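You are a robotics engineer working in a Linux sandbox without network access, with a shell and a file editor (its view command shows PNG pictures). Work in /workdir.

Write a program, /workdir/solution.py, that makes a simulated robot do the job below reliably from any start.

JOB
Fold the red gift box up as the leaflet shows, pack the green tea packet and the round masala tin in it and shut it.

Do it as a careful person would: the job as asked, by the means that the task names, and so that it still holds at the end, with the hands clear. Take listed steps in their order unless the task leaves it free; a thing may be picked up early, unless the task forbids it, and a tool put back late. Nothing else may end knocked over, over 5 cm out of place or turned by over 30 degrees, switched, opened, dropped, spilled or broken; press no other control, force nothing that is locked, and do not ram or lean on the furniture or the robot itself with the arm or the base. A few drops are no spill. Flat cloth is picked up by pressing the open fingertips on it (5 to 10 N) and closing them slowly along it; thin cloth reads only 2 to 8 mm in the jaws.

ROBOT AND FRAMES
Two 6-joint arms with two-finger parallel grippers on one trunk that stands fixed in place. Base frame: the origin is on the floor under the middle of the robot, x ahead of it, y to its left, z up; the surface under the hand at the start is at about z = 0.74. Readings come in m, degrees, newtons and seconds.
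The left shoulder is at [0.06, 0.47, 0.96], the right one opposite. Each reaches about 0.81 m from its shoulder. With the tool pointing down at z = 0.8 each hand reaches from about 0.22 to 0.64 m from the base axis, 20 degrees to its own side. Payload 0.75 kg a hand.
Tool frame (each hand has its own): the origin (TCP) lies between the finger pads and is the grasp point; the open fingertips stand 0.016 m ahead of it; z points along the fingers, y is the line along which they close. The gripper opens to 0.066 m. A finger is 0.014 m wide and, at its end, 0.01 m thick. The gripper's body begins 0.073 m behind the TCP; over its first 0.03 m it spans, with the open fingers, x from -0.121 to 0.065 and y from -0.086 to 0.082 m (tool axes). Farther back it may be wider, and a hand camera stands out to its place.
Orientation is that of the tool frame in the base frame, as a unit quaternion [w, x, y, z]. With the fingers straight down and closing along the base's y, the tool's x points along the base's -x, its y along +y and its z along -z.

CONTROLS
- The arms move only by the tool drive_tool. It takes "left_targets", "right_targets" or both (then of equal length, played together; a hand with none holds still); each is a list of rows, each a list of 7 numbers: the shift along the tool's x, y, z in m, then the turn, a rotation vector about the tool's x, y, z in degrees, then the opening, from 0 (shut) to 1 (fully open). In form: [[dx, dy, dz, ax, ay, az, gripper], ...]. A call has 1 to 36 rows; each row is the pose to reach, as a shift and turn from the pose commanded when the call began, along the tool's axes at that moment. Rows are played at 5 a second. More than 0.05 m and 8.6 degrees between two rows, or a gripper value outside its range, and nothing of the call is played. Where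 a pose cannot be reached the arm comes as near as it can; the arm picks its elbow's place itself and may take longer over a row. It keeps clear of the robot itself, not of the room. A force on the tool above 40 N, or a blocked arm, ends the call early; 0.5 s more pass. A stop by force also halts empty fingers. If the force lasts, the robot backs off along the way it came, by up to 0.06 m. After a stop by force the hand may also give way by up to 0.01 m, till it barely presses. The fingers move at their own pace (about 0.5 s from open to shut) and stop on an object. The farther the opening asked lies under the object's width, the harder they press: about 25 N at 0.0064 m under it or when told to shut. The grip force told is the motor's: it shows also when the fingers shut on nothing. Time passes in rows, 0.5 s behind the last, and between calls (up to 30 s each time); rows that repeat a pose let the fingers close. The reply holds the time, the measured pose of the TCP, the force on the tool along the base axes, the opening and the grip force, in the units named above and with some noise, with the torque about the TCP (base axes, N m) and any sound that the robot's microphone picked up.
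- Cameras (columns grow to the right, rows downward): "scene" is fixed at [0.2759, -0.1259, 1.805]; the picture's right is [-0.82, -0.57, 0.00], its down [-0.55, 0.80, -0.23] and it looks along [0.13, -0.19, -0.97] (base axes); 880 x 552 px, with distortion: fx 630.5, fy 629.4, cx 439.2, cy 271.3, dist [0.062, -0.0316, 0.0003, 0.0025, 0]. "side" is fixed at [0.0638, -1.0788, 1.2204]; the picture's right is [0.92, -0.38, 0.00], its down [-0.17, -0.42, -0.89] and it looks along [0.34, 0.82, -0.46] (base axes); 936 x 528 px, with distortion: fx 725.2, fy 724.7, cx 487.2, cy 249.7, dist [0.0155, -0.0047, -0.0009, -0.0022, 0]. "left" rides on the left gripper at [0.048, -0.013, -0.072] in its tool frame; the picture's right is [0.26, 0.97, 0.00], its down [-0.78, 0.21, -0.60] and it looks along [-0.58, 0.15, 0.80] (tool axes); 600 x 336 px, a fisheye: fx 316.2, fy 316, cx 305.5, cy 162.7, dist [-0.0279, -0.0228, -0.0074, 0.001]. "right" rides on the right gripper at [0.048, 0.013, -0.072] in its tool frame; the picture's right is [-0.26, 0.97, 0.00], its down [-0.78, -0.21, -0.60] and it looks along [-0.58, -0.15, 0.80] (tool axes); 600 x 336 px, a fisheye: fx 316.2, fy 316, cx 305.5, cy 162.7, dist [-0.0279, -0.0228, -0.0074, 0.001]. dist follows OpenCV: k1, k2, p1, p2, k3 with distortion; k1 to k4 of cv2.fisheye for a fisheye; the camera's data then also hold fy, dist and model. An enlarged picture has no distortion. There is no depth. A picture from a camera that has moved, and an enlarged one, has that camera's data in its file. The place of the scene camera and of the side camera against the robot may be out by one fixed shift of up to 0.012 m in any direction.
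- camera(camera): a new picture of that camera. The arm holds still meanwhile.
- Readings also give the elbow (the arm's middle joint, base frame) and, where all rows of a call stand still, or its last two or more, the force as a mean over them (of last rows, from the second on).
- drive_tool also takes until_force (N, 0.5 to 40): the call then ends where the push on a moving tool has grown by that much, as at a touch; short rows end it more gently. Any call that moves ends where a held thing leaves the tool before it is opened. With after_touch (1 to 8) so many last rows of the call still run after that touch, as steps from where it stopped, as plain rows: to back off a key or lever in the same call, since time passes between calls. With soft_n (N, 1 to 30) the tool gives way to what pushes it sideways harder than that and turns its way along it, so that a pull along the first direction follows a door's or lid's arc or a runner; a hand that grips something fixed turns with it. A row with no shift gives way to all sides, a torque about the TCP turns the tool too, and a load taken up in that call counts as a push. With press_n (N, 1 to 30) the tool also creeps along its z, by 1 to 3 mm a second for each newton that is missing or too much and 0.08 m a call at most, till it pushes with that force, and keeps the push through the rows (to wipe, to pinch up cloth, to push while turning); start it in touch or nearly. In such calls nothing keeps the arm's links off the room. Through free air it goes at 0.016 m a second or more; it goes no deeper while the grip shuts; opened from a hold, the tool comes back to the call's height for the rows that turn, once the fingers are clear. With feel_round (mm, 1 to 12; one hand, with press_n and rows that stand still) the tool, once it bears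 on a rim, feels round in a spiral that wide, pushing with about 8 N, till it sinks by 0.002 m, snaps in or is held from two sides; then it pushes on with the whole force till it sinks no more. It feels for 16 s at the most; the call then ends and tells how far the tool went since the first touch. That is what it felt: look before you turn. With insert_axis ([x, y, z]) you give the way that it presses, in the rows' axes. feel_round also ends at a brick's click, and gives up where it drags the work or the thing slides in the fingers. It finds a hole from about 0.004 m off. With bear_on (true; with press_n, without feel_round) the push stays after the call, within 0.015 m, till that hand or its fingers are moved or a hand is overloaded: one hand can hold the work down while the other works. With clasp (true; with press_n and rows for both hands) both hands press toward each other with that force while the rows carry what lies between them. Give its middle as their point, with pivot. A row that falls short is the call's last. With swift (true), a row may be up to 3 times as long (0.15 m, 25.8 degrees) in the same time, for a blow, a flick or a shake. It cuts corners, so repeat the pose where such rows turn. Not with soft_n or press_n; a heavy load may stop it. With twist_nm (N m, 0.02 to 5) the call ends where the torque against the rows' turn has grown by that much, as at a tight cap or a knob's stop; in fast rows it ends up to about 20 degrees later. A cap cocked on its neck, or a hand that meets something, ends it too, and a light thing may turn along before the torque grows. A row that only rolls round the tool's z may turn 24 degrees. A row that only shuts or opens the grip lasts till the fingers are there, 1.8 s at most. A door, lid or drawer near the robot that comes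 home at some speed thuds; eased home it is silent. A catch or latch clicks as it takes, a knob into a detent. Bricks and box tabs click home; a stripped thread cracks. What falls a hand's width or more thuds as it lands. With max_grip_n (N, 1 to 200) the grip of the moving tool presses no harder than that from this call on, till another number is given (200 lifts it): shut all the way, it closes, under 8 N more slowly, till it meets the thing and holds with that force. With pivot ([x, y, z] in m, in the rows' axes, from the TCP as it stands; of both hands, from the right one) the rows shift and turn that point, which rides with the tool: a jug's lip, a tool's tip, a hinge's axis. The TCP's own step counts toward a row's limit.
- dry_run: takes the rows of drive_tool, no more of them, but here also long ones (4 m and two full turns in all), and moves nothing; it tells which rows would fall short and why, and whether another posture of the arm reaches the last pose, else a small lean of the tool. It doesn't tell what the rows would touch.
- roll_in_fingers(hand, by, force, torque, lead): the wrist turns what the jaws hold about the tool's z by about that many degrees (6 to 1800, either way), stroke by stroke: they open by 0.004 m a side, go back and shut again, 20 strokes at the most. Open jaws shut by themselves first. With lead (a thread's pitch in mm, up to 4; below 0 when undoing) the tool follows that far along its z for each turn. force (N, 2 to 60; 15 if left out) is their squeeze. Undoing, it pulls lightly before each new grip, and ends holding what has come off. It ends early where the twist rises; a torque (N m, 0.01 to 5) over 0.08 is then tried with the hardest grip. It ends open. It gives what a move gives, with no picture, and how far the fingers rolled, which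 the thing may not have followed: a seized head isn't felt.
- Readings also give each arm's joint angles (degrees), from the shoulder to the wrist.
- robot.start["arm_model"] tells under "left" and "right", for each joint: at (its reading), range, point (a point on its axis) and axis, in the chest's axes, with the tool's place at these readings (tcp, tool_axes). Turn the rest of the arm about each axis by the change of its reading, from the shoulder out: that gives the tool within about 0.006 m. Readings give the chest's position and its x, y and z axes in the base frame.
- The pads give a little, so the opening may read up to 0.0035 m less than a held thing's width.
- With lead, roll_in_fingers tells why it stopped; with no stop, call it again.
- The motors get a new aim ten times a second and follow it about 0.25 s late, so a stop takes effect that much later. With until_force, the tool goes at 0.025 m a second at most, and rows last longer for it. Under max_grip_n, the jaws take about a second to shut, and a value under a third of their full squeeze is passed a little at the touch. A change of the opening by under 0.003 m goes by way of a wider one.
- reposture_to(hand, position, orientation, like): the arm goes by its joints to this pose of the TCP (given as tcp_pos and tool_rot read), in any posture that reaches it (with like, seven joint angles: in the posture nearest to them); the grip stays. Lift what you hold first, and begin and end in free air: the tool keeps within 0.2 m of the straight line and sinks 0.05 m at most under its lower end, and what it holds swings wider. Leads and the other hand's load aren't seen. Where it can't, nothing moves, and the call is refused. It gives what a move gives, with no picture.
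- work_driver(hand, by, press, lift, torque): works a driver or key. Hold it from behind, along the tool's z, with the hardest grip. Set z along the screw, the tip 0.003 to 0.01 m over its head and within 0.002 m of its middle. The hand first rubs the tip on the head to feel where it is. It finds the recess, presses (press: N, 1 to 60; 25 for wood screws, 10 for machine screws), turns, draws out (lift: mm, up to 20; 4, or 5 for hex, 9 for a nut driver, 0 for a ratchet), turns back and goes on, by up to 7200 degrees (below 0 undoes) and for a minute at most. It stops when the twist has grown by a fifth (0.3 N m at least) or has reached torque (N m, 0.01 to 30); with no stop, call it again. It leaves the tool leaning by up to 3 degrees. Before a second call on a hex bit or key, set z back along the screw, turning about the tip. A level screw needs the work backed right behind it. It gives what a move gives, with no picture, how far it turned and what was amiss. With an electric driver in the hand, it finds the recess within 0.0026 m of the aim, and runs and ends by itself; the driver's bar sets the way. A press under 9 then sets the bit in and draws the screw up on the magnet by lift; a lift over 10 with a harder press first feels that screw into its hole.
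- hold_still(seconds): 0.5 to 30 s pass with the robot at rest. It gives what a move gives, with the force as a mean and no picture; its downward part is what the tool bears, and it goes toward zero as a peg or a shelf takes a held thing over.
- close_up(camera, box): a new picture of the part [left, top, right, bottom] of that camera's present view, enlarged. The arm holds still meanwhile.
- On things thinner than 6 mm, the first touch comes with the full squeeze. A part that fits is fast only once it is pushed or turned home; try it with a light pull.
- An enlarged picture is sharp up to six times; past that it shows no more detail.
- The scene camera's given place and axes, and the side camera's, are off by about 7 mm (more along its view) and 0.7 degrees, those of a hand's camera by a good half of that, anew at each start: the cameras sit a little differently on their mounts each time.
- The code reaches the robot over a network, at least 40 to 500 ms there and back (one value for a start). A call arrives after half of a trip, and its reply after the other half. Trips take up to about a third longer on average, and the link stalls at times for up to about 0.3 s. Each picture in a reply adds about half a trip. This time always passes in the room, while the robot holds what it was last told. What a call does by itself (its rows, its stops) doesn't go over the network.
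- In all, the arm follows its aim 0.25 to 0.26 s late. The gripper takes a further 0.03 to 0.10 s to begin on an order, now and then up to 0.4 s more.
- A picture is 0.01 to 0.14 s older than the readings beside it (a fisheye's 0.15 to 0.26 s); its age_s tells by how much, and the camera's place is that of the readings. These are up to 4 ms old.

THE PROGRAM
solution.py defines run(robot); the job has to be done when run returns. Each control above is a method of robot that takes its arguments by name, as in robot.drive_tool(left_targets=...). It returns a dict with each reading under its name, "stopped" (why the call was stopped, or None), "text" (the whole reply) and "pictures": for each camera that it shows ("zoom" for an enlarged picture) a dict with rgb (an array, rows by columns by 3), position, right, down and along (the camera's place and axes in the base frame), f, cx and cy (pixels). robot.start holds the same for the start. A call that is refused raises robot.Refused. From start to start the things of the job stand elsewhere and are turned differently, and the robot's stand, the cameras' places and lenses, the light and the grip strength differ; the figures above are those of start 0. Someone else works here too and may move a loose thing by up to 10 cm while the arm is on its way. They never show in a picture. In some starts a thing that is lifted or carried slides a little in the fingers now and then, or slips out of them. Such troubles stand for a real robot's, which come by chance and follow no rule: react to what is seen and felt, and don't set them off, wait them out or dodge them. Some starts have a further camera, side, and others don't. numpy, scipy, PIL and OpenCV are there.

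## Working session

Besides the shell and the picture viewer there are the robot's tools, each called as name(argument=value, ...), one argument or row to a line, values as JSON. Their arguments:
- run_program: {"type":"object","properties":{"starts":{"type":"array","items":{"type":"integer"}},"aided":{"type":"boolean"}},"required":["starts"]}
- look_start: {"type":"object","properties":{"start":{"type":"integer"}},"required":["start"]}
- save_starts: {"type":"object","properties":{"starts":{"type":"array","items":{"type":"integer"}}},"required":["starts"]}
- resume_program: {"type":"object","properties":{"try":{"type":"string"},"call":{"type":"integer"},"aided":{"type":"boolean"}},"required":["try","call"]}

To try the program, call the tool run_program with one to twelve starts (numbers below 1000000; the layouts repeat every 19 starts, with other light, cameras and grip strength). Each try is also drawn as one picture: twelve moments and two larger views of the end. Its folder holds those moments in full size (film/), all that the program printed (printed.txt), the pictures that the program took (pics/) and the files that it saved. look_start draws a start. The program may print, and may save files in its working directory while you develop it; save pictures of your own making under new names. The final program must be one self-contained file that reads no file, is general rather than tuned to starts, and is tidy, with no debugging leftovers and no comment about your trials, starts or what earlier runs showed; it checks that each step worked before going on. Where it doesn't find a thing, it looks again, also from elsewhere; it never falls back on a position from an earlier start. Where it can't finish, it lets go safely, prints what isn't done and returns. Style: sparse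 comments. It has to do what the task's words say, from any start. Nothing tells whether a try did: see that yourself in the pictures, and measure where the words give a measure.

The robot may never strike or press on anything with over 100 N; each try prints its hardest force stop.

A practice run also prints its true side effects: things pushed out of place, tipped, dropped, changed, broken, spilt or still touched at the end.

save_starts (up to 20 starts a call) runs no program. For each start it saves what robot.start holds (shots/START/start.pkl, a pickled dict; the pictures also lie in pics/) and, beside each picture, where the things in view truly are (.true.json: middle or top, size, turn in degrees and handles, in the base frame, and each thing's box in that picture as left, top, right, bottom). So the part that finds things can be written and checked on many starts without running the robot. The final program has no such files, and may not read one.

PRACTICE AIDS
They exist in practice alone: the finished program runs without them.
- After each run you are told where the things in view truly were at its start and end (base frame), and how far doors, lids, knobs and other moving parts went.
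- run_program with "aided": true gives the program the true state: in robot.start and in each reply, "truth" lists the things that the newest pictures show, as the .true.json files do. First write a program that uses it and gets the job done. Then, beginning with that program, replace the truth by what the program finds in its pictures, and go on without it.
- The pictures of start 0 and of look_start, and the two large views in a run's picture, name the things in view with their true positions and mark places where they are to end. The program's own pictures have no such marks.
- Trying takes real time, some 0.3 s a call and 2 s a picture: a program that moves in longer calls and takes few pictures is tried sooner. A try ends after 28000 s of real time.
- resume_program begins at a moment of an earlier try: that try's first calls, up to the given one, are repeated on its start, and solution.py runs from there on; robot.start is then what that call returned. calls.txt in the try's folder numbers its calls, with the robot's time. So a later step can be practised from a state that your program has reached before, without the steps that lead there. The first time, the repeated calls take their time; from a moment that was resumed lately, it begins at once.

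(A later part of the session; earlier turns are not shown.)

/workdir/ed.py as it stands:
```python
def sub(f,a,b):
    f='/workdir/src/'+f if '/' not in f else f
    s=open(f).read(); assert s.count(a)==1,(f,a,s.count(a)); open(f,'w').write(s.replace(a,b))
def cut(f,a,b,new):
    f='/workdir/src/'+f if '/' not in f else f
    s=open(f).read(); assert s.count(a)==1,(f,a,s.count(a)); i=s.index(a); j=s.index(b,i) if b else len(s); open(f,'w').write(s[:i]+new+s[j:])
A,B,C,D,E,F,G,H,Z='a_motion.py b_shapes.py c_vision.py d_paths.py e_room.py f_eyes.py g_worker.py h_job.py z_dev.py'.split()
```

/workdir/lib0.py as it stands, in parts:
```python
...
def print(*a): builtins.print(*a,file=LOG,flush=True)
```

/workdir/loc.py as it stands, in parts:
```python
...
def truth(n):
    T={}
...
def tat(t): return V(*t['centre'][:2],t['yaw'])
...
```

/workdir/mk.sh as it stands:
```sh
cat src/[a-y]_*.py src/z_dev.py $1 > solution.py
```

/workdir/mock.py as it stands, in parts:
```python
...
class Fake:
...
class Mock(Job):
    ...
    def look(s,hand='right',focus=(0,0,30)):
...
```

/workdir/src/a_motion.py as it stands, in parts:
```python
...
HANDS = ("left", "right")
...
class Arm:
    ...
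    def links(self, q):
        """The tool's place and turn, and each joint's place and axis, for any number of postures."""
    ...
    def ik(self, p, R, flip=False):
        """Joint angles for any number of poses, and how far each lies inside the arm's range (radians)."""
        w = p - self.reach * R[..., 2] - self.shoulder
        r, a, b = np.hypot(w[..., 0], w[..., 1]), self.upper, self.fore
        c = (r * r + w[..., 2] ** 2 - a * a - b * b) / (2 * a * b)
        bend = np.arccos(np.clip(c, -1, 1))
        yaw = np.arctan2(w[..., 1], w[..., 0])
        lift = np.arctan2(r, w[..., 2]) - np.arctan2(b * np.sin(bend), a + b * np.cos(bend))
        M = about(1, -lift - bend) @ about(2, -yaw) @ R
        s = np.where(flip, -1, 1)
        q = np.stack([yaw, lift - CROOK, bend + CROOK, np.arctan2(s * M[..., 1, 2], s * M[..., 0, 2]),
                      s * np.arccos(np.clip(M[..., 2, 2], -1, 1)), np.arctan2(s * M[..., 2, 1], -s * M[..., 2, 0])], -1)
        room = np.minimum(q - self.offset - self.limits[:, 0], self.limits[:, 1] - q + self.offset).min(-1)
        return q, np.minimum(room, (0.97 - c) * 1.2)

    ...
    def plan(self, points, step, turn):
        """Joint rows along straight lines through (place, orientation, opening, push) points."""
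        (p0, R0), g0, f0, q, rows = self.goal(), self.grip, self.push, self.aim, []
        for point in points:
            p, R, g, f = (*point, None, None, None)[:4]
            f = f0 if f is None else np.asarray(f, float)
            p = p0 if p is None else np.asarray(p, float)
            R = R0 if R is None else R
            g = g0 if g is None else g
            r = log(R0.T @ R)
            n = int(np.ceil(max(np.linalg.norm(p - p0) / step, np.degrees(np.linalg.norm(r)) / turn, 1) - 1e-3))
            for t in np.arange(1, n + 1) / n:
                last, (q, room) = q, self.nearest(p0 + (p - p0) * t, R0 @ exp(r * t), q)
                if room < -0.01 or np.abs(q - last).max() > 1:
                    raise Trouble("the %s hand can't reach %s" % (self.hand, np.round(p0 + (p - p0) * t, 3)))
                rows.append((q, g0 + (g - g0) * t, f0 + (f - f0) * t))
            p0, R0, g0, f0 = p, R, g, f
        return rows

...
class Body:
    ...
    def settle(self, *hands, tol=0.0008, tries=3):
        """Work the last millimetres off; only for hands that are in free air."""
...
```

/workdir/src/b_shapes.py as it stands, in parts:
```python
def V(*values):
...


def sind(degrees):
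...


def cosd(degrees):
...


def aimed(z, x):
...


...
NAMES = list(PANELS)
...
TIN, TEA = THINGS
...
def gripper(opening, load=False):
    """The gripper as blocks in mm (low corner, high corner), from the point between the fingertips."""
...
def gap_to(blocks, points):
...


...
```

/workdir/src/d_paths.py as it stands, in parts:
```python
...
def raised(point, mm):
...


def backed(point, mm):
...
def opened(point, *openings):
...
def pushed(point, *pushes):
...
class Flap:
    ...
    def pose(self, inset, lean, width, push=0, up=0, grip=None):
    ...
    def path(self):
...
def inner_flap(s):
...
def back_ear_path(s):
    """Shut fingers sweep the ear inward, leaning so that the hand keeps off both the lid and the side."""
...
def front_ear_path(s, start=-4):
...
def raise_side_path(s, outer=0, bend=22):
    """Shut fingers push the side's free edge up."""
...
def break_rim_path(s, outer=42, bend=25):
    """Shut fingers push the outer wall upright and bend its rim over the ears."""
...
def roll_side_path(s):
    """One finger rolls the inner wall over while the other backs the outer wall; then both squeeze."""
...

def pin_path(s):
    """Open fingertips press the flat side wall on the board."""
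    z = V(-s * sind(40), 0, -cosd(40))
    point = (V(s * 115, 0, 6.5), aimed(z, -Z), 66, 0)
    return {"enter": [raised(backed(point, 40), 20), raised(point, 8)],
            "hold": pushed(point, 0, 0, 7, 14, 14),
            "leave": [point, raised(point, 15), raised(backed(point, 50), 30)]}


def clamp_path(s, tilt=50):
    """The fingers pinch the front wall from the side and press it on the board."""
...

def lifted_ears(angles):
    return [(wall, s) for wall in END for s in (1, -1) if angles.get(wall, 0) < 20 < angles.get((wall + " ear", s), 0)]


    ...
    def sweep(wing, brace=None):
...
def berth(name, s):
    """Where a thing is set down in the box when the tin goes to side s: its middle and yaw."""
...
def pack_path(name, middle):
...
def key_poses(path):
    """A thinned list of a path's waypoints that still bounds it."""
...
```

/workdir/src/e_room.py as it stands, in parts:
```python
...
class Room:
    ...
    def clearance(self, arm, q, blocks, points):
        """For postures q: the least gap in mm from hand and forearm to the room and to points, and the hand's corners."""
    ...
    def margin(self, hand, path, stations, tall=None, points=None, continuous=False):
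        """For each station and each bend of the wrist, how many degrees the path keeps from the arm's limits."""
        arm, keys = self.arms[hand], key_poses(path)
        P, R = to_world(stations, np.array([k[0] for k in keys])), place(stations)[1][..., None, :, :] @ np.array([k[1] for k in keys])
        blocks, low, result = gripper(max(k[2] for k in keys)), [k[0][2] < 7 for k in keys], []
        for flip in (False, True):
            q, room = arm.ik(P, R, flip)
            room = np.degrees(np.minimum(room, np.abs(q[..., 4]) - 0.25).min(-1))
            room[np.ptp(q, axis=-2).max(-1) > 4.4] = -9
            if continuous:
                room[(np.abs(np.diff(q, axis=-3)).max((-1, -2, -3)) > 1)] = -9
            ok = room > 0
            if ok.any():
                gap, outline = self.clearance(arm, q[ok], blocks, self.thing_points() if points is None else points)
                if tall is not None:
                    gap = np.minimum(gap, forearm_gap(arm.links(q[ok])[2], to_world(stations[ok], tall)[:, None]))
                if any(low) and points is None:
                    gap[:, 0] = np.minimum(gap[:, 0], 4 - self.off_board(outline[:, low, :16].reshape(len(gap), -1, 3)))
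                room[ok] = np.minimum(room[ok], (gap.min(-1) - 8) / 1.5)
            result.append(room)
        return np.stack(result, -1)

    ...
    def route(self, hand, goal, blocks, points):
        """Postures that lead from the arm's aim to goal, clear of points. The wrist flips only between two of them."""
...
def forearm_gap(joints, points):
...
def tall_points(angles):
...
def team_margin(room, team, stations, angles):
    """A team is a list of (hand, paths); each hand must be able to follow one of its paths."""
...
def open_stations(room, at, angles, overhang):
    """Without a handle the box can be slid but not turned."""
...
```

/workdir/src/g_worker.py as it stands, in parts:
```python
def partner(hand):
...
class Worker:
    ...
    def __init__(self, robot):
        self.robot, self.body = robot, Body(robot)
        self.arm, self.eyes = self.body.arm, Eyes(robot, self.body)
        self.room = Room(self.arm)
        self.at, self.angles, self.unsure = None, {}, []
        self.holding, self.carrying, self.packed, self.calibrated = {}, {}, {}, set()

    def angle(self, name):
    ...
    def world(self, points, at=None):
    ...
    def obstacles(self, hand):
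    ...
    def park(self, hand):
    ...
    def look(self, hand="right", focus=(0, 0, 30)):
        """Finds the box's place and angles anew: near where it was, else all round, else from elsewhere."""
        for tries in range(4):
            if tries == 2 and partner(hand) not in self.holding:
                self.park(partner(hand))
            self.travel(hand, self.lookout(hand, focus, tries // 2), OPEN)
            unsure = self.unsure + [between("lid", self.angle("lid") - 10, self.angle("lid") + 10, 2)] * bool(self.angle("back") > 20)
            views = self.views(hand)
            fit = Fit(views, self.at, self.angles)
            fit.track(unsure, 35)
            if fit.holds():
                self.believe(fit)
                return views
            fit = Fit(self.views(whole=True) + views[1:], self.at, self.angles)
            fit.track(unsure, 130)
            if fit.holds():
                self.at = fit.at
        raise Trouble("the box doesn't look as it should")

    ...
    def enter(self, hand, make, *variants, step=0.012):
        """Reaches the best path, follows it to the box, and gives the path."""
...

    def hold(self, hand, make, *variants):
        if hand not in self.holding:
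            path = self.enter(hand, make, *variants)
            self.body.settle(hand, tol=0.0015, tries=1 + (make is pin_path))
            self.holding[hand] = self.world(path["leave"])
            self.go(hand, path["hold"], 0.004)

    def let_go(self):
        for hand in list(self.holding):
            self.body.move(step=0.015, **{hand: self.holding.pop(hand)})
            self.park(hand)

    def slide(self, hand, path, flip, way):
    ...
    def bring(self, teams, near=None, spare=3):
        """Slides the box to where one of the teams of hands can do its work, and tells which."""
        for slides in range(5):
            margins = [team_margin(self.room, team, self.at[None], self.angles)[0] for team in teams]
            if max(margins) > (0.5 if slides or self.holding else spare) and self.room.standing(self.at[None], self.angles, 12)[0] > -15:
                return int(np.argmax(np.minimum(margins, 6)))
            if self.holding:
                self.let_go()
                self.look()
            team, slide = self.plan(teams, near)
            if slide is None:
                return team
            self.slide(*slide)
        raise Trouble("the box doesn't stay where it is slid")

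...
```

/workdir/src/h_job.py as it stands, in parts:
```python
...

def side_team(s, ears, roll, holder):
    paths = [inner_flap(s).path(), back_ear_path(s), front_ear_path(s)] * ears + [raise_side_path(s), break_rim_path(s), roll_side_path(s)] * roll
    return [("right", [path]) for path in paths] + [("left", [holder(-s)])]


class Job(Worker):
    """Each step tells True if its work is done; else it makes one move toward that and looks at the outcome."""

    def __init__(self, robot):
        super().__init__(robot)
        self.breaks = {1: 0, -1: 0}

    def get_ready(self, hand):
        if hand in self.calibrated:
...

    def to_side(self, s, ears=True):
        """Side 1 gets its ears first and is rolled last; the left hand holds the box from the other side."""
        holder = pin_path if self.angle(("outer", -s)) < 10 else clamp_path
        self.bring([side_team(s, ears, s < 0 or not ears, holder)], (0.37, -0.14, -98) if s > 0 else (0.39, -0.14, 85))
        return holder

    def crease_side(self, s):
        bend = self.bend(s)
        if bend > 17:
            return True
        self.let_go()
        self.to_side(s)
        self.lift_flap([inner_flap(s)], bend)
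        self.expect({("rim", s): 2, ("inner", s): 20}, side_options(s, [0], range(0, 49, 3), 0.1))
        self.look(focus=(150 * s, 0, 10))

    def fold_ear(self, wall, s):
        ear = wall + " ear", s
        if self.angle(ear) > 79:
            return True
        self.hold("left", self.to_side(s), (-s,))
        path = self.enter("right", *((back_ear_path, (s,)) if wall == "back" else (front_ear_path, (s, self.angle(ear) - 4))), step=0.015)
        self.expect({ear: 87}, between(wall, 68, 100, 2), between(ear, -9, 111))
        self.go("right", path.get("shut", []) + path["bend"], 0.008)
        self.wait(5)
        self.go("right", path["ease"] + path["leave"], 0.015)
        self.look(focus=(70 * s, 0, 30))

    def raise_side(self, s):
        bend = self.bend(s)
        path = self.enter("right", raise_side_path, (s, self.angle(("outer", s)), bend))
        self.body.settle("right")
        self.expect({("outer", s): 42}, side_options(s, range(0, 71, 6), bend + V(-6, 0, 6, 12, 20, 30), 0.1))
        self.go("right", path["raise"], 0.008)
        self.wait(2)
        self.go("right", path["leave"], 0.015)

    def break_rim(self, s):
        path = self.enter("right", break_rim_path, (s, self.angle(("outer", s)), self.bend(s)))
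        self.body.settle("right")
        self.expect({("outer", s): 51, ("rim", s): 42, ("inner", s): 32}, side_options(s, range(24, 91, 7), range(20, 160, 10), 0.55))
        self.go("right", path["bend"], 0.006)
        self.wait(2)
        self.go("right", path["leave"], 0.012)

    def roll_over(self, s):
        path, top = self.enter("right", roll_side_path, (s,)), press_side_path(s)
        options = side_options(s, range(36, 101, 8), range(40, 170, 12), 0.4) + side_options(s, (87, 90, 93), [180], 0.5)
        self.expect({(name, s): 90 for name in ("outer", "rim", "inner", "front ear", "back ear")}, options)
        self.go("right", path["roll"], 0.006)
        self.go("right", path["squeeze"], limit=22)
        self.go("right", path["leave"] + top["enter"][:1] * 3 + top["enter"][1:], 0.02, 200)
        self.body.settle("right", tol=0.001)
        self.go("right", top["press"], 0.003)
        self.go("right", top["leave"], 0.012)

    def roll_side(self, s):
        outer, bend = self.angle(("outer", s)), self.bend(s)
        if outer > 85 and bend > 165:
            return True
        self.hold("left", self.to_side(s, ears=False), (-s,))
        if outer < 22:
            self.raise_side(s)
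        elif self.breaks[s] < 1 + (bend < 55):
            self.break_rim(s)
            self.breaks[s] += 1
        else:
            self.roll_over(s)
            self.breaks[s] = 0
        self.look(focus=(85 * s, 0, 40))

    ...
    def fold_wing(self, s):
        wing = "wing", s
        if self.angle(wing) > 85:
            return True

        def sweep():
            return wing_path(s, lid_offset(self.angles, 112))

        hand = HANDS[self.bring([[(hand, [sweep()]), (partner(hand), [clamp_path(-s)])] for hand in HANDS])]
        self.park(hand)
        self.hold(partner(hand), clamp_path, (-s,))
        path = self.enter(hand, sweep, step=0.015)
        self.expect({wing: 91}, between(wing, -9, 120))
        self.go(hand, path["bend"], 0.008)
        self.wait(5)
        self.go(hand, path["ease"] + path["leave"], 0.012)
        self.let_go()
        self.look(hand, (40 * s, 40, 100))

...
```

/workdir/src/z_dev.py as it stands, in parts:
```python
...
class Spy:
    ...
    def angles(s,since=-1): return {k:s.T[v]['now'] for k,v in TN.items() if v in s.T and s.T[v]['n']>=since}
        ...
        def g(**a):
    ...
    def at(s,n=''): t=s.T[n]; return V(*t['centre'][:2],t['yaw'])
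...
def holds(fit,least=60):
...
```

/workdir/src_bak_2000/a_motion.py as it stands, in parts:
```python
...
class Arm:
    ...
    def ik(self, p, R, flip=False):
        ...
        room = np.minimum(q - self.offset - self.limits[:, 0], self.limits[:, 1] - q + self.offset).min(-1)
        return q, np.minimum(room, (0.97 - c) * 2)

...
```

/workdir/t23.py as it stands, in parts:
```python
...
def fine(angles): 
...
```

```bash
cd /workdir; python3 - <<'EOF'
from ed import *
sub(E,"np.abs(q[..., 4]) - 0.25)","0.7 * (np.abs(q[..., 4]) - 0.15))")
sub(A,"(0.97 - c) * 1.2)","(0.97 - c) * 2)")
sub(A,"np.abs(q - last).max() > 1:","np.abs(q - last).max() > 1.5:")
EOF
cat > t24.py <<'EOF'
from mock import *
import mock
W={'front':85,'back':83}
for n in map(int,sys.argv[1:]):
    r=Fake(n); j=Mock(r); j.T={**truth(n%19+19*(n<19)),**truth(n)}; j.at=tat(j.T['red gift box']); j.room.board=tat(j.T['grey work board'])
    a=j.arm['right']; print(n,j.room.board,a.upper,a.fore)
    st=open_stations(j.room,j.at,W,-3)
    for s in (1,-1):
        team=side_team(s,True,s<0,pin_path)
        M=np.array([j.room.margin(h,ps[0],st,tall_points(W)).max(-1) for h,ps in team])
        print(' s',s,len(st),'each>1.5',(M>1.5).sum(1),'all',[(M.min(0)>m).sum() for m in (0,1.5,3,6)],'best',st[M.min(0).argmax()],M[:,M.min(0).argmax()].round(1))
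    A={**W,('outer',-1):90,('rim',-1):90,('inner',-1):90}
    team=side_team(1,False,True,clamp_path); st=open_stations(j.room,j.at,A,-3)
    M=np.array([j.room.margin(h,ps[0],st,tall_points(W)).max(-1) for h,ps in team])
    print(' roll+',len(st),'each>1.5',(M>1.5).sum(1),'all',[(M.min(0)>m).sum() for m in (0,1.5,3,6)],'best',st[M.min(0).argmax()],M[:,M.min(0).argmax()].round(1))
EOF
export OMP_NUM_THREADS=1; (python3 t24.py 0 7 > a.txt & python3 t24.py 10 13 > b.txt; wait); cat a.txt b.txt | sed 's/np.int64//g'
```

```text
0 [   0.31    -0.402 -135.   ] 0.3058519086951526 0.2999908389802762
 s 1 8768 each>1.5 [2614 1133 3786  348] all [(1), (0), (0), (0)] best [   0.375   -0.18  -112.5  ] [4.  3.4 3.6 0.3]
 s -1 8768 each>1.5 [2748 1693 4105 1427 1885 3863  348] all [(49), (43), (27), (8)] best [ 0.405 -0.22  90.   ] [10.8 31.2 27.8 16.  24.4 22.9  8.6]
 roll+ 10031 each>1.5 [1965 1806 3735  382] all [(8), (5), (5), (0)] best [  0.405  -0.16  -45.   ] [7.4 7.5 5.8 9.3]
7 [  0.407  -0.082 -90.   ] 0.30587836974409555 0.29996638875228937
 s 1 17195 each>1.5 [3001 3132 3955 3210] all [(185), (144), (80), (19)] best [   0.39   -0.1  -112.5 ] [14.  11.2 10.1 11.4]
 s -1 17195 each>1.5 [2571 3408 5381 3250 3791 5637 3265] all [(493), (423), (343), (185)] best [ 0.375 -0.2   90.   ] [13.4 22.3 26.3 22.3 22.  20.7 15.4]
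 roll+ 19289 each>1.5 [3757 1692 4271 4874] all [(18), (6), (2), (0)] best [  0.39  -0.18 -45.  ] [9.6 8.6 6.9 5.5]
10 [   0.371   -0.204 -135.   ] 0.30588841195894695 0.29998648872658257
 s 1 10875 each>1.5 [2120 1233 3000 1329] all [(101), (81), (51), (14)] best [   0.39   -0.1  -112.5 ] [14.  11.2 10.1 11.4]
 s -1 10875 each>1.5 [2151 1473 3402 1361 1150 3052 1333] all [(109), (93), (83), (40)] best [ 0.39 -0.12 82.5 ] [12.6 14.1 29.9 15.6 17.5 16.4 19.6]
 roll+ 12206 each>1.5 [1860  890 2918 1973] all [(1), (0), (0), (0)] best [  0.375  -0.06  -37.5  ] [1.3 2.4 1.9 0.4]
13 [   0.285   -0.427 -135.   ] 0.30587863606339044 0.29996898172977815
 s 1 7826 each>1.5 [2238  851 3522  267] all [(1), (0), (0), (0)] best [   0.375   -0.18  -112.5  ] [4.  3.4 3.6 0.3]
 s -1 7826 each>1.5 [2464 1384 3801 1284 1741 3605  267] all [(39), (35), (23), (8)] best [ 0.405 -0.22  90.   ] [10.8 31.2 27.8 16.  24.4 23.   8.6]
 roll+ 8981 each>1.5 [1751 1677 3459  289] all [(8), (5), (5), (0)] best [  0.405  -0.16  -45.   ] [7.4 7.5 5.8 9.4]
```

```bash
cd /workdir; cat > t25.py <<'EOF'
from mock import *
import mock
W={'front':85,'back':83}
n=7
r=Fake(n); j=Mock(r); j.T={**truth(n%19+19*(n<19)),**truth(n)}; j.at=tat(j.T['red gift box']); j.room.board=None
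j.room.off_board=lambda p: np.full(p.shape[:-2],-99.)
def show(name,hand,path,yaws,tall=True):
    print(name)
    ys=np.arange(-.3,.01,.03)
    for x in (.33,.36,.39,.42):
        row=''
        for yaw in yaws:
            st=np.array([(x,y,yaw) for y in ys]); m=j.room.margin(hand,path,st,tall_points(W) if tall else None)
            row+=''.join('.' if v.max()<1.5 else ('0123456789'[int(min(v.max()/2,9))] if v[0]>=v[1] else 'abcdefghij'[int(min(v.max()/2,9))]) for v in m)+' '
        print('  ',x,row)
if __name__=='__main__':
  yaws=range(-135,-14,15); print('        ',*['%-11d'%y for y in yaws])
  show('raise','right',raise_side_path(1),yaws); show('break','right',break_rim_path(1),yaws); show('roll','right',roll_side_path(1),yaws); show('clamp','left',clamp_path(-1),yaws)
  show('raise notall','right',raise_side_path(1),yaws,False); show('break notall','right',break_rim_path(1),yaws,False)
  show('inner','right',inner_flap(1).path(),yaws); show('back ear','right',back_ear_path(1),yaws); show('front ear','right',front_ear_path(1),yaws); show('pin','left',pin_path(-1),yaws)
EOF
python3 t25.py
```

```text
         -135        -120        -105        -90         -75         -60         -45         -30         -15        
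raise
   0.33 ........... ........... ........... 55fffffffff 999jjjjjjjj 99999jjjjjj 99999999iii 888776532.. 4321....... 
   0.36 ........... ........... ........... 9jjjjiihhgg 999jjjjjjjj 999999jjjjj 999999987gf 5554320.... ........... 
   0.39 ........... ........... 3dddddddddc jjjjjjjiihh 999jjjjjjjj 999999jjjjj 7777776542. 0.......... ........... 
   0.42 ........... ........... jjihhgffeed jjjjjjjjjji 999jjjjjjjj 999998jjjih 44443321... ........... ........... 
break
   0.33 ........... ........... ........... ........... ........... 30......... 98632...... 888876542.. 54320...... 
   0.36 ........... ........... ........... ........... ........... 41......... 997531..... 6554431.... ........... 
   0.39 ........... ........... ........... ........... ........... 42......... 7776421.... 211........ ........... 
   0.42 ........... ........... ........... ........... ........... 531........ 44444320... ........... ........... 
roll
   0.33 ........... ........... ........... ........... ........... 2.......... 97421...... 9999865421. 99999874... 
   0.36 ........... ........... .........23 ........... ........... 30......... 98642...... 9999986542. 999864..... 
   0.39 .........12 ..........0 .........34 ........... ........... 31......... 987531..... 99998763... 7652....... 
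   0.42 .........12 .......1111 .........35 ........... ........... 42......... 9976421.... 777641..... ........... 
clamp
   0.33 .....257999 ...15799999 ..268999999 .02c2222c22 ........... ........... ........... ........... ........... 
   0.36 ......25799 ....2589999 ...47999999 ..354455667 ..20....122 ........... ........... ........... .......2222 
   0.39 .......2578 .....368999 ...25799999 ..146566778 ..12...1123 ...31...... ....2444333 ......4h777 .......1589 
   0.42 ........246 ......35799 ....2579999 ...25777789 ...31111234 ...11...... ....1543222 ......36877 ........479 
raise notall
   0.33 ........... ........... ........... 55fffffffff 999jjjjjjjj 99999jjjjjj 99999999iii 888776532.. 4321....... 
   0.36 ........... ........... ........... 9jjjjiihhgg 999jjjjjjjj 999999jjjjj 999999987gf 5554320.... ........... 
   0.39 ........... ........... 3dddddddddc jjjjjjjiihh 999jjjjjjjj 999999jjjjj 7777776542. 0.......... ........... 
   0.42 ........... ........... jjihhgffeed jjjjjjjjjji 999jjjjjjjj 999998jjjih 44443321... ........... ........... 
break notall
   0.33 ........... ........... ........... ........... ........... 30......... 98632...... 888876542.. 54320...... 
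   0.36 ........... ........... ........... ........... ........... 41......... 997531..... 6554431.... ........... 
   0.39 ........... ........... ........... ........... ........... 42......... 7776421.... 211........ ........... 
   0.42 ........... ........... ........... ........... ........... 531........ 44444320... ........... ........... 
inner
   0.33 ........... ........... ........... ..256788999 .....246898 .........12 ........... ........... ........... 
   0.36 ........... ........... 33333333333 ..247899997 .....135687 ..........1 ........... ........... ........... 
   0.39 ........... 11111111111 46677889986 ..146899985 ......24575 ........... ........... ........... ........... 
   0.42 33333333333 66667889964 47888999863 ..135799863 ......13452 ........... ........... ........... ........... 
back ear
   0.33 ........... ........... ...a..befed jjjjjjihg54 jjjjjj99876 89998877654 4444331.... ........... ........... 
   0.36 ........... ........dcb iiijjihgfed jjjjjii7654 jjj99999887 66666654421 00......... ........... ........... 
   0.39 ........bbb c.....bdcbb jjjjihgfedc jjjjj876544 89999988876 344443220.. ........... ........... ........... 
   0.42 .......dddd jifeefedcb. jjjihgfe321 99999876554 66777766544 ...0....... ........... ........... ........... 
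front ear
   0.33 ........... ........... ...11111111 ........... ........... ........... ........... ........... ........... 
   0.36 ........... 11111111111 .....111111 ........... ........... ........... ........... ........... ........... 
   0.39 11111111111 .2222222222 ......12334 ........... ........... ........... ........... ........... ........... 
   0.42 78999999998 ..245689999 ........122 ........... ........... ........... ........... ........... ........... 
pin
   0.33 ........246 .....357999 ..257999999 .4655555667 331....1223 ........... ........... ........... ........... 
   0.36 .........13 ......35789 ...25799999 .2576666778 14210011234 ........... ........... ........... ........... 
   0.39 ........... .......2467 ....3579999 ..368777788 .3422122334 .431....... ........... ........... ........... 
   0.42 ........... ........135 .....257899 ..046888899 .1443223345 .231....... ..35421110. ........... ........... 
```

```bash
cd /workdir; cat > p8.py <<'EOF'
from ed import *
cut(D,'def pin_path(s):','def lifted_ears','''def pin_path(s, tilt=40, bearing=0, sign=1):
    """Open fingertips press the flat side wall on the board."""
    back = V(s * cosd(bearing), -sind(bearing), 0)
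    point = (V(s * 116, bearing / 5, 2 + 7 * sind(tilt)), aimed(-back * sind(tilt) - Z * cosd(tilt), sign * back), 66, 0)
    return {"enter": [raised(backed(point, 40), 20), raised(point, 8)],
            "hold": pushed(point, 0, 0, 7, 14, 14),
            "leave": [point, raised(point, 15), raised(backed(point, 50), 30)]}


def clamp_path(s, tilt=50, sign=1):
    """The fingers pinch the front wall from the side and press it on the board."""
    point = (V(s * 30, -57, 42.5), aimed(V(-s * sind(tilt), 0, -cosd(tilt)), sign * s * X), 30, 0)
    return {"enter": [raised(point, 45), point],
            "hold": opened(point, 15, 0, 0, 0, 0) + [(*point[:2], 0, n) for n in (5, 10, 10)],
            "leave": opened(point, 0, 15, 30, 30) + [raised(point, 45)]}


''')
EOF
python3 p8.py; cat > t26.py <<'EOF'
from t25 import *
import t23
W={'front':85,'back':83}
W2={**W,('front ear',1):88,('back ear',1):82,('inner',1):30}
R=t23.R
def c(n,p,A,first=2): 
    pts,lab=t23.fine(A); 
    if first==0: k=pts[:,2]>3; pts,lab=pts[k],lab[k]
    best=min((round(float(g.min()),1),b,NAMES[lab[g.argmin()]]) for q in key_poses(p) for b in range(first,8) for g in [gap_to(gripper(q[2])[b:b+1],(pts-q[0])@q[1])]); print('   ',n,best)
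yaws=range(-150,-29,15); print('        ',*['%-11d'%y for y in yaws])
for v in ((40,0,1),(40,35,1),(45,50,1),(40,-35,1),(25,0,-1),(25,30,-1)):
    show('pin%s'%(v,),'left',pin_path(-1,*v),yaws); c('-',pin_path(-1,*v),W,0); c('+',pin_path(1,*v),W2,0)
yaws=range(-120,1,15); print('        ',*['%-11d'%y for y in yaws])
for v in ((50,1),(36,1),(36,-1),(0,-1)):
    show('clamp%s'%(v,),'left',clamp_path(-1,*v),yaws); c('r',clamp_path(-1,*v),R,4); c('w',clamp_path(-1,*v),{**R,('wing',-1):92},4)
EOF
python3 t26.py
```

```text
         -150        -135        -120        -105        -90         -75         -60         -45         -30        
pin(40, 0, 1)
   0.33 ........... ........246 .....357999 ..257999999 04655555667 331....1223 ........... ........... ........... 
   0.36 ........... .........13 ......35789 ...25799999 .2576666778 14210011234 ........... ........... ........... 
   0.39 ........... ........... .......2467 ....3579999 ..368777788 .3422122334 .431....... ........... ........... 
   0.42 ........... ........... ........135 .....257899 ..046888899 .1543223345 .231....... ..35421110. ........... 
    - (2.9, 3, ('front ear', -1))
    + (10.0, 5, ('inner', 1))
pin(40, 35, 1)
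   0.33 .......1467 ....1468999 ..256666667 .3321..1123 1421....... ........... ........... ........... ........... 
   0.36 ........035 .....146799 ...25777778 .1432111234 .331....... .3654322211 ........... ........... ........... 
   0.39 ..........2 ......13578 ....3578889 ..243322334 .242....... .255422110. ..233333333 ........... ........... 
   0.42 ........... ........246 .....357899 ...35433444 ..331...... ..453210... ..157765544 ....3333333 ........... 
    - (-5.8, 3, ('front ear', -1))
    + (-1.7, 5, ('inner', 1))
pin(45, 50, 1)
   0.33 ......35789 ...14667778 .0211112345 .21......bc .454433333e ........... ........... ........... ........... 
   0.36 .......2467 ....2468889 ..232222345 .21......12 .354322222d ..11b111b11 ........... ........... ........... 
   0.39 ........245 .....246899 ...33333445 ..2......12 .143221111c ..368776666 ........... ........... ........... 
   0.42 .........02 ......24678 ....3444456 ..11.....12 ..332100.0b ..257765555 ...1579j999 .....1bb111 ........... 
    - (-8.3, 3, ('front ear', -1))
    + (-3.1, 5, ('inner', 1))
pin(40, -35, 1)
   0.33 ........... ........... ........135 .....146899 ...35799999 .2579999999 11b111b1111 ........... ........... 
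   0.36 ........... ........... ..........2 ......14679 ....3689999 ..368999999 .3666556677 ........... ........... 
   0.39 ........... ........... ........... ........356 .....357999 ..146899999 .1477666778 .2432111234 ........... 
   0.42 ........... ........... ........... .........24 ......35789 ...14689999 ..358877888 ..443222334 ..231...... 
    - (-5.1, 4, ('wing', -1))
    + (-5.1, 4, ('wing', 1))
pin(25, 0, -1)
   0.33 ..........2 .......1478 .....368999 ...26899999 ..479876655 .1235543211 ........... ........... ........... 
   0.36 ........... ........146 ......36899 ....3699999 ..158998776 ..457654332 ..33210.... ........... ........... 
   0.39 ........... ..........3 .......3579 .....469999 ...36899888 ..268765443 ..10.....1. ........... ........... 
   0.42 ........... ........... ........256 .....146899 ....4699999 ...47976655 ........221 ...36775421 ........... 
    - (2.9, 2, ('front ear', -1))
    + (7.0, 4, ('wing', 1))
pin(25, 30, -1)
   0.33 ........257 ......46999 ....4799988 ..158865544 ..0.....11. ........... ........... ........... ........... 
   0.36 .........25 ......04689 ....1479999 ...36987655 .......1321 ..36665421. ........... ........... ........... 
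   0.39 ..........1 ........468 .....257999 ....4798776 ......24432 ..258764320 ........... ........... ........... 
   0.42 ........... .........35 ......25799 ....1579987 .....236543 ...4776531. ...36887543 ........... ........... 
    - (-1.3, 2, ('front ear', -1))
    + (4.6, 3, ('front ear', 1))
         -120        -105        -90         -75         -60         -45         -30         -15         0          
clamp(50, 1)
   0.33 ...15799999 ..268999999 .02c2222c22 ........... ........... ........... ........... ........... ........... 
   0.36 ....2589999 ...47999999 ..354455667 ..20....122 ........... ........... ........... .......2222 .........36 
   0.39 .....368999 ...25799999 ..146566778 ..12...1123 ...31...... ....2444333 ......4h777 .......1589 .........26 
   0.42 ......35799 ....2579999 ...25777789 ...31111234 ...11...... ....1543222 ......36877 ........479 .........15 
    r (26.6, 5, ('rim', -1))
    w (7.7, 4, ('wing', -1))
clamp(36, 1)
   0.33 ....4899999 ...47999888 ..122222222 ........... ........... ........... ........... ........... .........00 
   0.36 ....2689999 ...26899999 ...47765555 ...35542110 ....22221.. .....c22222 ......3d333 .......15ff .........47 
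   0.39 .....369999 ....3799999 ...15887666 ...15653221 ....375320. .....377542 ......26987 ........589 .........26 
   0.42 ......46999 .....479999 ....3798777 ....3764433 ....156421. .....267542 ......05887 ........379 .........15 
    r (33.8, 5, ('rim', -1))
    w (-8.0, 4, ('wing', -1))
clamp(36, -1)
   0.33 ....4899999 ...47999888 ..1c22c2222 ........... ........... ........... ........... ........... ........... 
   0.36 ....2689999 ...26899999 ...47765555 ...12442110 ....11111.. ........... ........... ........... ........... 
   0.39 .....369999 ....3799999 ...15887666 ...14653221 ....33332.. .....b1b111 ........... ........... .........a0 
   0.42 ......46999 .....479999 ....3798777 ....3764433 ....110.... .....267542 ......056g6 ........366 .........15 
    r (34.0, 4, ('wing', -1))
    w (-8.0, 4, ('wing', -1))
clamp(0, -1)
   0.33 ......38999 ......17777 .......6777 .........11 ........10. ........277 .........57 .........07 ..........5 
   0.36 .......6999 .......6999 .......4899 ........123 ........... .........66 .........27 ..........5 ..........0 
   0.39 .......3899 .......2799 ........699 ........334 ........... .........35 ..........6 ..........1 ........... 
   0.42 ........599 ........599 ........389 .........56 ........... ..........3 ..........1 ........... ........... 
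    r (36.0, 4, 'lid')
    w (24.0, 4, ('wing', -1))
```

```bash
cd /workdir; cat > p9.py <<'EOF'
from ed import *
sub(D,"bearing / 5","bearing / 3")
sub(D,'def lifted_ears','''def holds(s, angles):
    """Ways for a hand to hold the box from side s."""
    if angles.get(("outer", s), 0) < 10:
        return [pin_path(s), pin_path(s, 25, 30, -1)]
    return [clamp_path(s, *lean) for lean in (((50, 1), (0, -1)) if angles.get(("wing", s), 0) > 30 else ((50, 1), (43, 1), (36, -1)))]


def lifted_ears''')
cut(H,'def side_team(','class Job','''def side_paths(s):
    return [inner_flap(s).path(), back_ear_path(s), front_ear_path(s), raise_side_path(s), break_rim_path(s), roll_side_path(s)]


''')
cut(H,'    def to_side(self','    def crease_side','''    def to_side(self, s, stage):
        """A place for this stage of a side, and if there is one for the stages that follow it. The left hand holds the box."""
        paths, near = side_paths(s)[stage:3 if stage < 3 and s > 0 else 6], (0.37, -0.14, -98) if s > 0 else (0.39, -0.14, 85)
        team = [("left", holds(-s, self.angles))] + [("right", [path]) for path in paths]
        try:
            self.bring([team[:2] if self.holding else team], near)
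        except NoRoom:
            self.bring([team[:2]], near)
        if stage:
            self.hold("left", -s)

''')
sub(H,"        self.to_side(s)\n","        self.to_side(s, 0)\n")
sub(H,'self.hold("left", self.to_side(s), (-s,))','self.to_side(s, 1 if wall == "back" else 2)')
sub(H,'''        self.hold("left", self.to_side(s, ears=False), (-s,))
''','')
sub(H,'''    def raise_side(self, s):
''','''    def raise_side(self, s):
        self.to_side(s, 3)
''')
sub(H,'''    def break_rim(self, s):
''','''    def break_rim(self, s):
        self.to_side(s, 4)
''')
sub(H,'''    def roll_over(self, s):
''','''    def roll_over(self, s):
        self.to_side(s, 5)
''')
sub(H,"(partner(hand), [clamp_path(-s)])","(partner(hand), holds(-s, self.angles))")
sub(H,"self.hold(partner(hand), clamp_path, (-s,))","self.hold(partner(hand), -s)")
sub(G,'''    def hold(self, hand, make, *variants):
        if hand not in self.holding:
            path = self.enter(hand, make, *variants)
            self.body.settle(hand, tol=0.0015, tries=1 + (make is pin_path))
''','''    def hold(self, hand, s):
        if hand not in self.holding:
            paths = holds(s, self.angles)
            path = self.enter(hand, lambda path: path, *[(path,) for path in paths])
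            self.body.settle(hand, tol=0.0015, tries=1 + (self.angle(("outer", s)) < 10))
''')
EOF
python3 p9.py; export OMP_NUM_THREADS=1; (python3 mock.py -v 7 10 > mockA.txt 2>&1 & python3 mock.py -v 13 0 > mockB.txt 2>&1; wait); cat mockA.txt mockB.txt | cut -c1-200 | grep -v -E "get_ready|^Stopped: end"
```

```text
LAYOUT 7
   clear_place sim 0 cpu 0 
   make_handle sim 53 cpu 4  [r[ 0. 170.] [ 0.36 -0.08 -141. ]] L L
   raise_wall front sim 106 cpu 9  [r[100. 89.] [ 0.36 -0.14 -52.5 ]] L L L
   raise_wall back sim 68 cpu 5  [r[ 28. -59.] [ 0.33 -0.16 -105. ]] L L
   crease_side 1 sim 59 cpu 7  [r[-28. -59.] [ 0.39 -0.14 -112.5 ]] L L
   fold_ear back 1 sim 50 cpu 5  L
   fold_ear front 1 sim 35 cpu 1  L
   crease_side -1 sim 65 cpu 5  [r[ 28. -59.] [ 0.39 -0.14 -277.5 ]] L L
   fold_ear back -1 sim 48 cpu 4  L
   fold_ear front -1 sim 39 cpu 1  L
   roll_side -1 sim 105 cpu 5  L L L
   roll_side 1 sim 217 cpu 20  L [r[ 28. -59.] [ 0.375 -0.14 -97.5 ]] L L L [r[ 28. -59.] [ 0.405 -0.16 -45. ]] L L L
   pack round masala tin sim 91 cpu 11  [r[ 28. -59.] [ 0.375 0. -67.5 ]] L pick('left', 240, 20, 0) downNone L
   make_room sim 22 cpu 1  L
   pack green tea packet sim 44 cpu 4  pick('left', 180, 12, 0) downNone L
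   fold_wing -1 sim 69 cpu 5  L
   fold_wing 1 sim 59 cpu 4  L
   fold_tuck sim 48 cpu 4  [r[ 28. -59.] [ 0.39 -0.16 -90. ]] L L
   shut_lid sim 31 cpu 1  L
  total sim 1345 calls 396 cpu 108
LAYOUT 10
   clear_place sim 44 cpu 4  pick('left', 330, 15, 0) down[0.456 0.114 0. ]
   make_handle sim 32 cpu 1  L
   raise_wall front sim 133 cpu 16  [r[-100. 89.] [ 0.3 -0.16 -217.5 ]] L [r[-100. 89.] [ 0.3 -0.14 -270. ]] L L L
   raise_wall back sim 69 cpu 6  [r[ 28. -59.] [ 0.315 -0.1 -225. ]] L L
   crease_side 1 sim 60 cpu 7  [r[ 28. -59.] [ 0.39 -0.14 -112.5 ]] L L
   fold_ear back 1 sim 50 cpu 5  L
   fold_ear front 1 sim 35 cpu 1  L
   crease_side -1 sim 65 cpu 8  [r[ 28. -59.] [ 0.36 -0.14 -270. ]] L L
   fold_ear back -1 sim 54 cpu 6  L
   fold_ear front -1 sim 39 cpu 2  L
   roll_side -1 sim 103 cpu 4  L L L
   roll_side 1 sim 143 cpu 31  L [r[ 28. -59.] [ 0.375 -0.14 -97.5 ]] L L L [r[ 28. -59.] [ 0.36 -0.1 -37.5 ]] L
 TROUBLE the left hand has no free way ['roll_side', 'break_rim', 'to_side', 'hold', 'enter'] L
 TROUBLE the left hand has no free way ['roll_side', 'break_rim', 'to_side', 'hold', 'enter'] L
 TROUBLE the left hand has no free way ['roll_side', 'break_rim', 'to_side', 'hold', 'enter'] L
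 TROUBLE the left hand has no free way ['roll_side', 'break_rim', 'to_side', 'hold', 'enter']
Stopped: the left hand has no free way. Not done: the right side wall, packing the tin, making room for the tea, packing the tea, the left wing, the right wing, the tuck flap, shutting the lid.
  total sim 960 calls 290 cpu 101
LAYOUT 13
   clear_place sim 86 cpu 12  pick('right', 300, 15, 0) down[ 0.09 -0.762 90. ] pick('right', 180, 15, 0) down[ 0.262 -0.637 30. ]
   make_handle sim 32 cpu 1  L
   raise_wall front sim 79 cpu 5  [r[100. -89.] [ 0.405 -0.16 -60. ]] L L
   raise_wall back sim 100 cpu 8  [r[ 28. -59.] [ 0.36 -0.2 -105. ]] L L L
   crease_side 1 sim 54 cpu 8  [r[ 28. -59.] [ 0.375 -0.18 -112.5 ]] L L
   fold_ear back 1 sim 57 cpu 8  L
   fold_ear front 1 sim 38 cpu 1  L
   crease_side -1 sim 71 cpu 6  [r[ 28. -59.] [ 0.405 -0.2 -277.5 ]] L L
   fold_ear back -1 sim 49 cpu 4  L
   fold_ear front -1 sim 39 cpu 2  L
   roll_side -1 sim 105 cpu 4  L L L
   roll_side 1 sim 147 cpu 25  L [r[ 28. -59.] [ 0.405 -0.16 -97.5 ]] L L L [r[ 28. -59.] [ 0.405 -0.16 -45. ]] L
 TROUBLE the left hand has no free way ['roll_side', 'break_rim', 'to_side', 'hold', 'enter'] L
 TROUBLE the left hand has no free way ['roll_side', 'break_rim', 'to_side', 'hold', 'enter'] L
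 TROUBLE the left hand has no free way ['roll_side', 'break_rim', 'to_side', 'hold', 'enter'] L
 TROUBLE the left hand has no free way ['roll_side', 'break_rim', 'to_side', 'hold', 'enter']
Stopped: the left hand has no free way. Not done: the right side wall, packing the tin, making room for the tea, packing the tea, the left wing, the right wing, the tuck flap, shutting the lid.
  total sim 987 calls 303 cpu 94
LAYOUT 0
   clear_place sim 77 cpu 11  pick('right', 330, 15, 0) down[ 0.138 -0.761 60. ] pick('right', 0, 15, 0) down[ 0.244 -0.654 210. ]
   make_handle sim 32 cpu 1  L
   raise_wall front sim 78 cpu 5  [r[100. -89.] [ 0.405 -0.16 -60. ]] L L
   raise_wall back sim 101 cpu 8  [r[ 28. -59.] [ 0.36 -0.2 -105. ]] L L L
   crease_side 1 sim 59 cpu 8  [r[ 28. -59.] [ 0.39 -0.16 -112.5 ]] L L
   fold_ear back 1 sim 50 cpu 4  L
   fold_ear front 1 sim 34 cpu 1  L
   crease_side -1 sim 70 cpu 6  [r[ 28. -59.] [ 0.405 -0.2 -277.5 ]] L L
   fold_ear back -1 sim 49 cpu 5  L
   fold_ear front -1 sim 39 cpu 2  L
   roll_side -1 sim 105 cpu 4  L L L
   roll_side 1 sim 229 cpu 22  L [r[ 28. -59.] [ 0.405 -0.16 -97.5 ]] L L L [r[ 28. -59.] [ 0.405 -0.16 -45. ]] L L L
   pack round masala tin sim 79 cpu 11  [r[ 28. -59.] [ 0.405 -0.16 -30. ]] L pick('right', 330, 20, 0) downNone L
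   make_room sim 20 cpu 1  L
   pack green tea packet sim 42 cpu 3  pick('right', 0, 12, 0) downNone L
   fold_wing -1 sim 60 cpu 3  L
   fold_wing 1 sim 93 cpu 7  [r[ 28. -59.] [ 0.435 -0.14 -82.5 ]] L L
   fold_tuck sim 47 cpu 4  [r[ 28. -59.] [ 0.405 -0.16 -97.5 ]] L L
   shut_lid sim 31 cpu 1  L
  total sim 1433 calls 429 cpu 117
```

```bash
cd /workdir; cat > p10.py <<'EOF'
from ed import *
cut(H,'        team = [("left", holds','    def crease_side','''        team = [("right", [paths[0]]), ("left", holds(-s, self.angles))]
        if self.holding and (self.held_from == s or team_margin(self.room, team[:1], self.at[None], self.angles)[0] < 0.5):
            self.let_go()
            self.look()
        if not self.holding:
            try:
                self.bring([team + [("right", [path]) for path in paths[1:]]], near)
            except NoRoom:
                self.bring([team], near)
        if stage:
            self.hold("left", -s)

''')
sub(G,'''            self.holding[hand] = self.world(path["leave"])
''','''            self.holding[hand], self.held_from = self.world(path["leave"]), s
''')
sub(G,'''        self.at, self.angles, self.unsure = None, {}, []
''','''        self.at, self.angles, self.unsure, self.held_from = None, {}, [], 0
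''')
sub(G,'''(0.5 if slides or self.holding else spare)''','''(0.5 if slides else spare)''')
sub(G,'''            if self.holding:
                self.let_go()
                self.look()
            team, slide''','''            team, slide''')
sub(H,'''        hand = HANDS[self.bring([[(hand, [sweep()])''','''        self.let_go()
        hand = HANDS[self.bring([[(hand, [sweep()])''')
EOF
python3 p10.py; cat > t27.py <<'EOF'
from mock import *
import mock
n=13
r=Fake(n); j=Mock(r); j.T={**truth(n%19+19*(n<19)),**truth(n)}; j.room.board=tat(j.T['grey work board']); j.eyes.view=lambda *a,**k: None; j.out=''
j.at=V(.405,-.16,-45); j.angles={'front':85,'back':83,('outer',-1):90,('rim',-1):90,('inner',-1):90,('outer',1):42,('inner',1):25,**{(w,s):88 for w in('front ear','back ear') for s in (1,-1)}}
j.park('left'); j.park('right')
for rp in (0,1):
  if rp: j.look(); print('right at',j.arm['right'].pose()[0])
  arm=j.arm['left']
  for path in holds(-1,j.angles):
    m=j.room.margin('left',path,j.at[None],tall_points(j.angles))[0]; print(m)
    for flip in (0,1):
        if m[flip]>0:
            p,R,g,_=j.world(path['enter'][:1])[0]; q=arm.ik(p,R,flip)[0]; B=gripper(66)
            print('  ',flip,np.degrees(q).round(),j.room.clearance(arm,q,B,j.obstacles('left'))[0],j.room.clearance(arm,q,gripper(30),j.obstacles('left'))[0],end=' ')
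            try: print(len(j.room.route('left',q,B,j.obstacles('left'))))
            except Trouble as e: print(e)
EOF
python3 t27.py
```

```text
[9.369 9.369]
   0 [-73.  55.  57.  46.  30. -61.] 39.46013670133779 28.93984754583055 3
   1 [ -73.   55.   57. -134.  -30.  119.] 39.460136701337795 28.93984754583056 3
[7.308 7.308]
   0 [-72.  57.  48.  30.  39. -44.] 39.633796133697494 29.176192065709085 3
   1 [ -72.   57.   48. -150.  -39.  136.] 39.633796133697494 29.176192065709085 3
[2.606 2.606]
   0 [-71.  63.  34.  19.  52. 146.] 28.4749741662107 28.4749741662107 3
   1 [ -71.   63.   34. -161.  -52.  -34.] 28.474974166210757 28.474974166210757 3
right at [ 0.357 -0.23   0.922]
[9.369 9.369]
   0 [-73.  55.  57.  46.  30. -61.] 13.67499133160742 13.67499133160742 4
   1 [ -73.   55.   57. -134.  -30.  119.] 13.674991331607425 13.674991331607425 4
[7.308 7.308]
   0 [-72.  57.  48.  30.  39. -44.] 12.592025694918497 12.592025694918497 3
   1 [ -72.   57.   48. -150.  -39.  136.] 12.592025694918505 12.592025694918505 4
[2.606 2.606]
   0 [-71.  63.  34.  19.  52. 146.] 12.806657771880657 12.806657771880657 3
   1 [ -71.   63.   34. -161.  -52.  -34.] 12.806657771880673 12.806657771880673 3
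```

```bash
cd /workdir; cat > p11.py <<'EOF'
from ed import *
sub(G,'''            paths = holds(s, self.angles)
''','''            self.park(partner(hand))
            paths = holds(s, self.angles)
''')
sub(H,'''        self.park(hand)
        self.hold(partner(hand), -s)''','''        self.hold(partner(hand), -s)''')
EOF
python3 p11.py; export OMP_NUM_THREADS=1; (python3 mock.py -v 10 1 > mockA.txt 2>&1 & python3 mock.py -v 13 15 > mockB.txt 2>&1; wait); cat mockA.txt mockB.txt | cut -c1-200 | grep -E "LAYOUT|TROUBLE|roll_side|total|Stopped|Error|pack"; cat e51.py; sh mk.sh e51.py
```

```text
LAYOUT 10
   roll_side -1 sim 103 cpu 3  L L L
   roll_side 1 sim 221 cpu 23  L [r[ 28. -59.] [ 0.375 -0.14 -97.5 ]] L L L [r[ 28. -59.] [ 0.36 -0.1 -37.5 ]] L L L
   pack round masala tin sim 91 cpu 8  [r[ 28. -59.] [ 0.375 -0.04 -105. ]] L pick('left', 300, 20, 0) downNone L
   pack green tea packet sim 128 cpu 8  [r[-28. -59.] [ 0.27 -0.14 -112.5 ]] L RAKED [r[-28. -59.] [ 0.33 -0.1 -127.5 ]] L pick('left', 0, 12, 0) downNone L
  total sim 1484 calls 437 cpu 112
LAYOUT 1
   roll_side -1 sim 105 cpu 4  L L L
   roll_side 1 sim 155 cpu 10  L [r[ 28. -59.] [ 0.42 -0.16 -405. ]] L L L L
   pack round masala tin sim 78 cpu 17  [r[ 28. -59.] [ 0.36 0. -420. ]] L pick('left', 300, 20, 0)
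 TROUBLE the left hand has no free way ['pack', 'reach', 'travel_to', 'travel', 'route'] L
 TROUBLE the left hand has no free way ['pack', 'reach', 'travel_to', 'travel', 'route'] L
 TROUBLE the left hand has no free way ['pack', 'reach', 'travel_to', 'travel', 'route'] L
 TROUBLE the left hand has no free way ['pack', 'reach', 'travel_to', 'travel', 'route'] L
 TROUBLE the left hand has no free way ['pack', 'reach', 'travel_to', 'travel', 'route']
Stopped: the left hand has no free way. Not done: packing the tin, making room for the tea, packing the tea, the left wing, the right wing, the tuck flap, shutting the lid.
  total sim 983 calls 293 cpu 69
LAYOUT 13
   roll_side -1 sim 105 cpu 4  L L L
   roll_side 1 sim 152 cpu 12  L [r[ 28. -59.] [ 0.405 -0.16 -405. ]] L L L L
   pack round masala tin sim 93 cpu 9  [r[ 28. -59.] [ 0.405 -0.16 -420. ]] L pick('right', 330, 20, 0) downNone L
   pack green tea packet sim 43 cpu 2  pick('right', 180, 12, 0) downNone L
  total sim 1377 calls 417 cpu 94
LAYOUT 15
   roll_side -1 sim 99 cpu 3  L L L
   roll_side 1 sim 162 cpu 10  L [r[ 28. -59.] [ 0.42 -0.16 -45. ]] L L L L
   pack round masala tin sim 76 cpu 7  [r[ 28. -59.] [ 0.435 -0.18 -37.5 ]] L pick('right', 270, 20, 0) downNone L
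   pack green tea packet sim 65 cpu 19  [r[ 28. -59.] [ 0.36 -0.04 -60. ]] L pick('left', 180, 12, 0)
 TROUBLE the left hand has no free way ['pack', 'reach', 'travel_to', 'travel', 'route'] L
 TROUBLE the left hand has no free way ['pack', 'reach', 'travel_to', 'travel', 'route'] L
 TROUBLE the left hand has no free way ['pack', 'reach', 'travel_to', 'travel', 'route'] L
 TROUBLE the left hand has no free way ['pack', 'reach', 'travel_to', 'travel', 'route'] L
 TROUBLE the left hand has no free way ['pack', 'reach', 'travel_to', 'travel', 'route']
Stopped: the left hand has no free way. Not done: packing the tea, the left wing, the right wing, the tuck flap, shutting the lid.
  total sim 1092 calls 327 cpu 77
def run(robot): dev_run(robot)
```

```bash
cd /workdir; cat > t28.py <<'EOF'
from mock import *
import mock
n=1
r=Fake(n); j=Mock(r); j.T={**truth(n%19+19*(n<19)),**truth(n)}; j.room.board=tat(j.T['grey work board']); j.eyes.view=lambda *a,**k: None; j.out=''
j.at=V(.36,0,-60); j.angles={'front':85,'back':83,**{(w,s):90 for w in('front ear','back ear','outer','rim','inner') for s in (1,-1)}}
j.park('left'); j.park('right'); arm=j.arm['left']
path=pack_path(TIN,berth(TIN,1)); m=j.room.margin('left',path,j.at[None],tall_points(j.angles))[0]; print(m)
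for flip in (0,1):
    p,R,g,_=j.world(path['enter'][:1])[0]; q=arm.ik(p,R,flip)[0]; B=gripper(63,True); O=j.obstacles('left')
    print(flip,np.degrees(q).round(),np.degrees(arm.aim).round(),j.room.clearance(arm,q,B,O)[0],[round(float(gap_to(B[b:b+1],(O-p)@R*1000).min())) for b in range(len(B))],forearm_gap(arm.links(q)[2],O))
    for up in (.03,.05,.08,.12,.17,.22):
        q2,room=arm.ik(p+up*Z,R,flip); print('   ',up,np.degrees(q2).round(),round(room,2),j.room.clearance(arm,q2,B,O)[0].round())
    try: print(len(j.room.route('left',q,B,O)))
    except Trouble as e: print(e)
EOF
python3 t28.py
```

```text
[9.028 9.028]
0 [-63.  53.  46.  20.  82.  84.] [-12. -21. 120.   0.  81. -52.] -5.379767229552108 [42, 46, 52, 52, 72, 29, 96, 70, -5] 130.52684480552338
    0.03 [-63.  52.  43.  20.  86.  85.] 0.24 2.0
    0.05 [-63.  52.  40.  20.  90.  86.] 0.19 2.0
    0.08 [-63.  52.  34.  20.  95.  88.] 0.09 4.0
    0.12 [-63.  59.  11.  21. 109.  94.] -0.07 5.0
    0.17 [-63.  55.  11.  22. 113.  96.] -0.32 42.0
    0.22 [-63.  51.  11.  23. 117.  97.] -0.62 78.0
the left hand has no free way
1 [ -63.   53.   46. -160.  -82.  -96.] [-12. -21. 120.   0.  81. -52.] -5.379767229552119 [42, 46, 52, 52, 72, 29, 96, 70, -5] 130.52684480552338
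    0.03 [ -63.   52.   43. -160.  -86.  -95.] 0.24 2.0
    0.05 [ -63.   52.   40. -160.  -90.  -94.] 0.19 2.0
    0.08 [ -63.   52.   34. -160.  -95.  -92.] 0.09 4.0
    0.12 [ -63.   59.   11. -159. -109.  -86.] -0.09 5.0
    0.17 [ -63.   55.   11. -158. -113.  -84.] -0.32 42.0
    0.22 [ -63.   51.   11. -157. -117.  -83.] -0.62 78.0
the left hand has no free way
```

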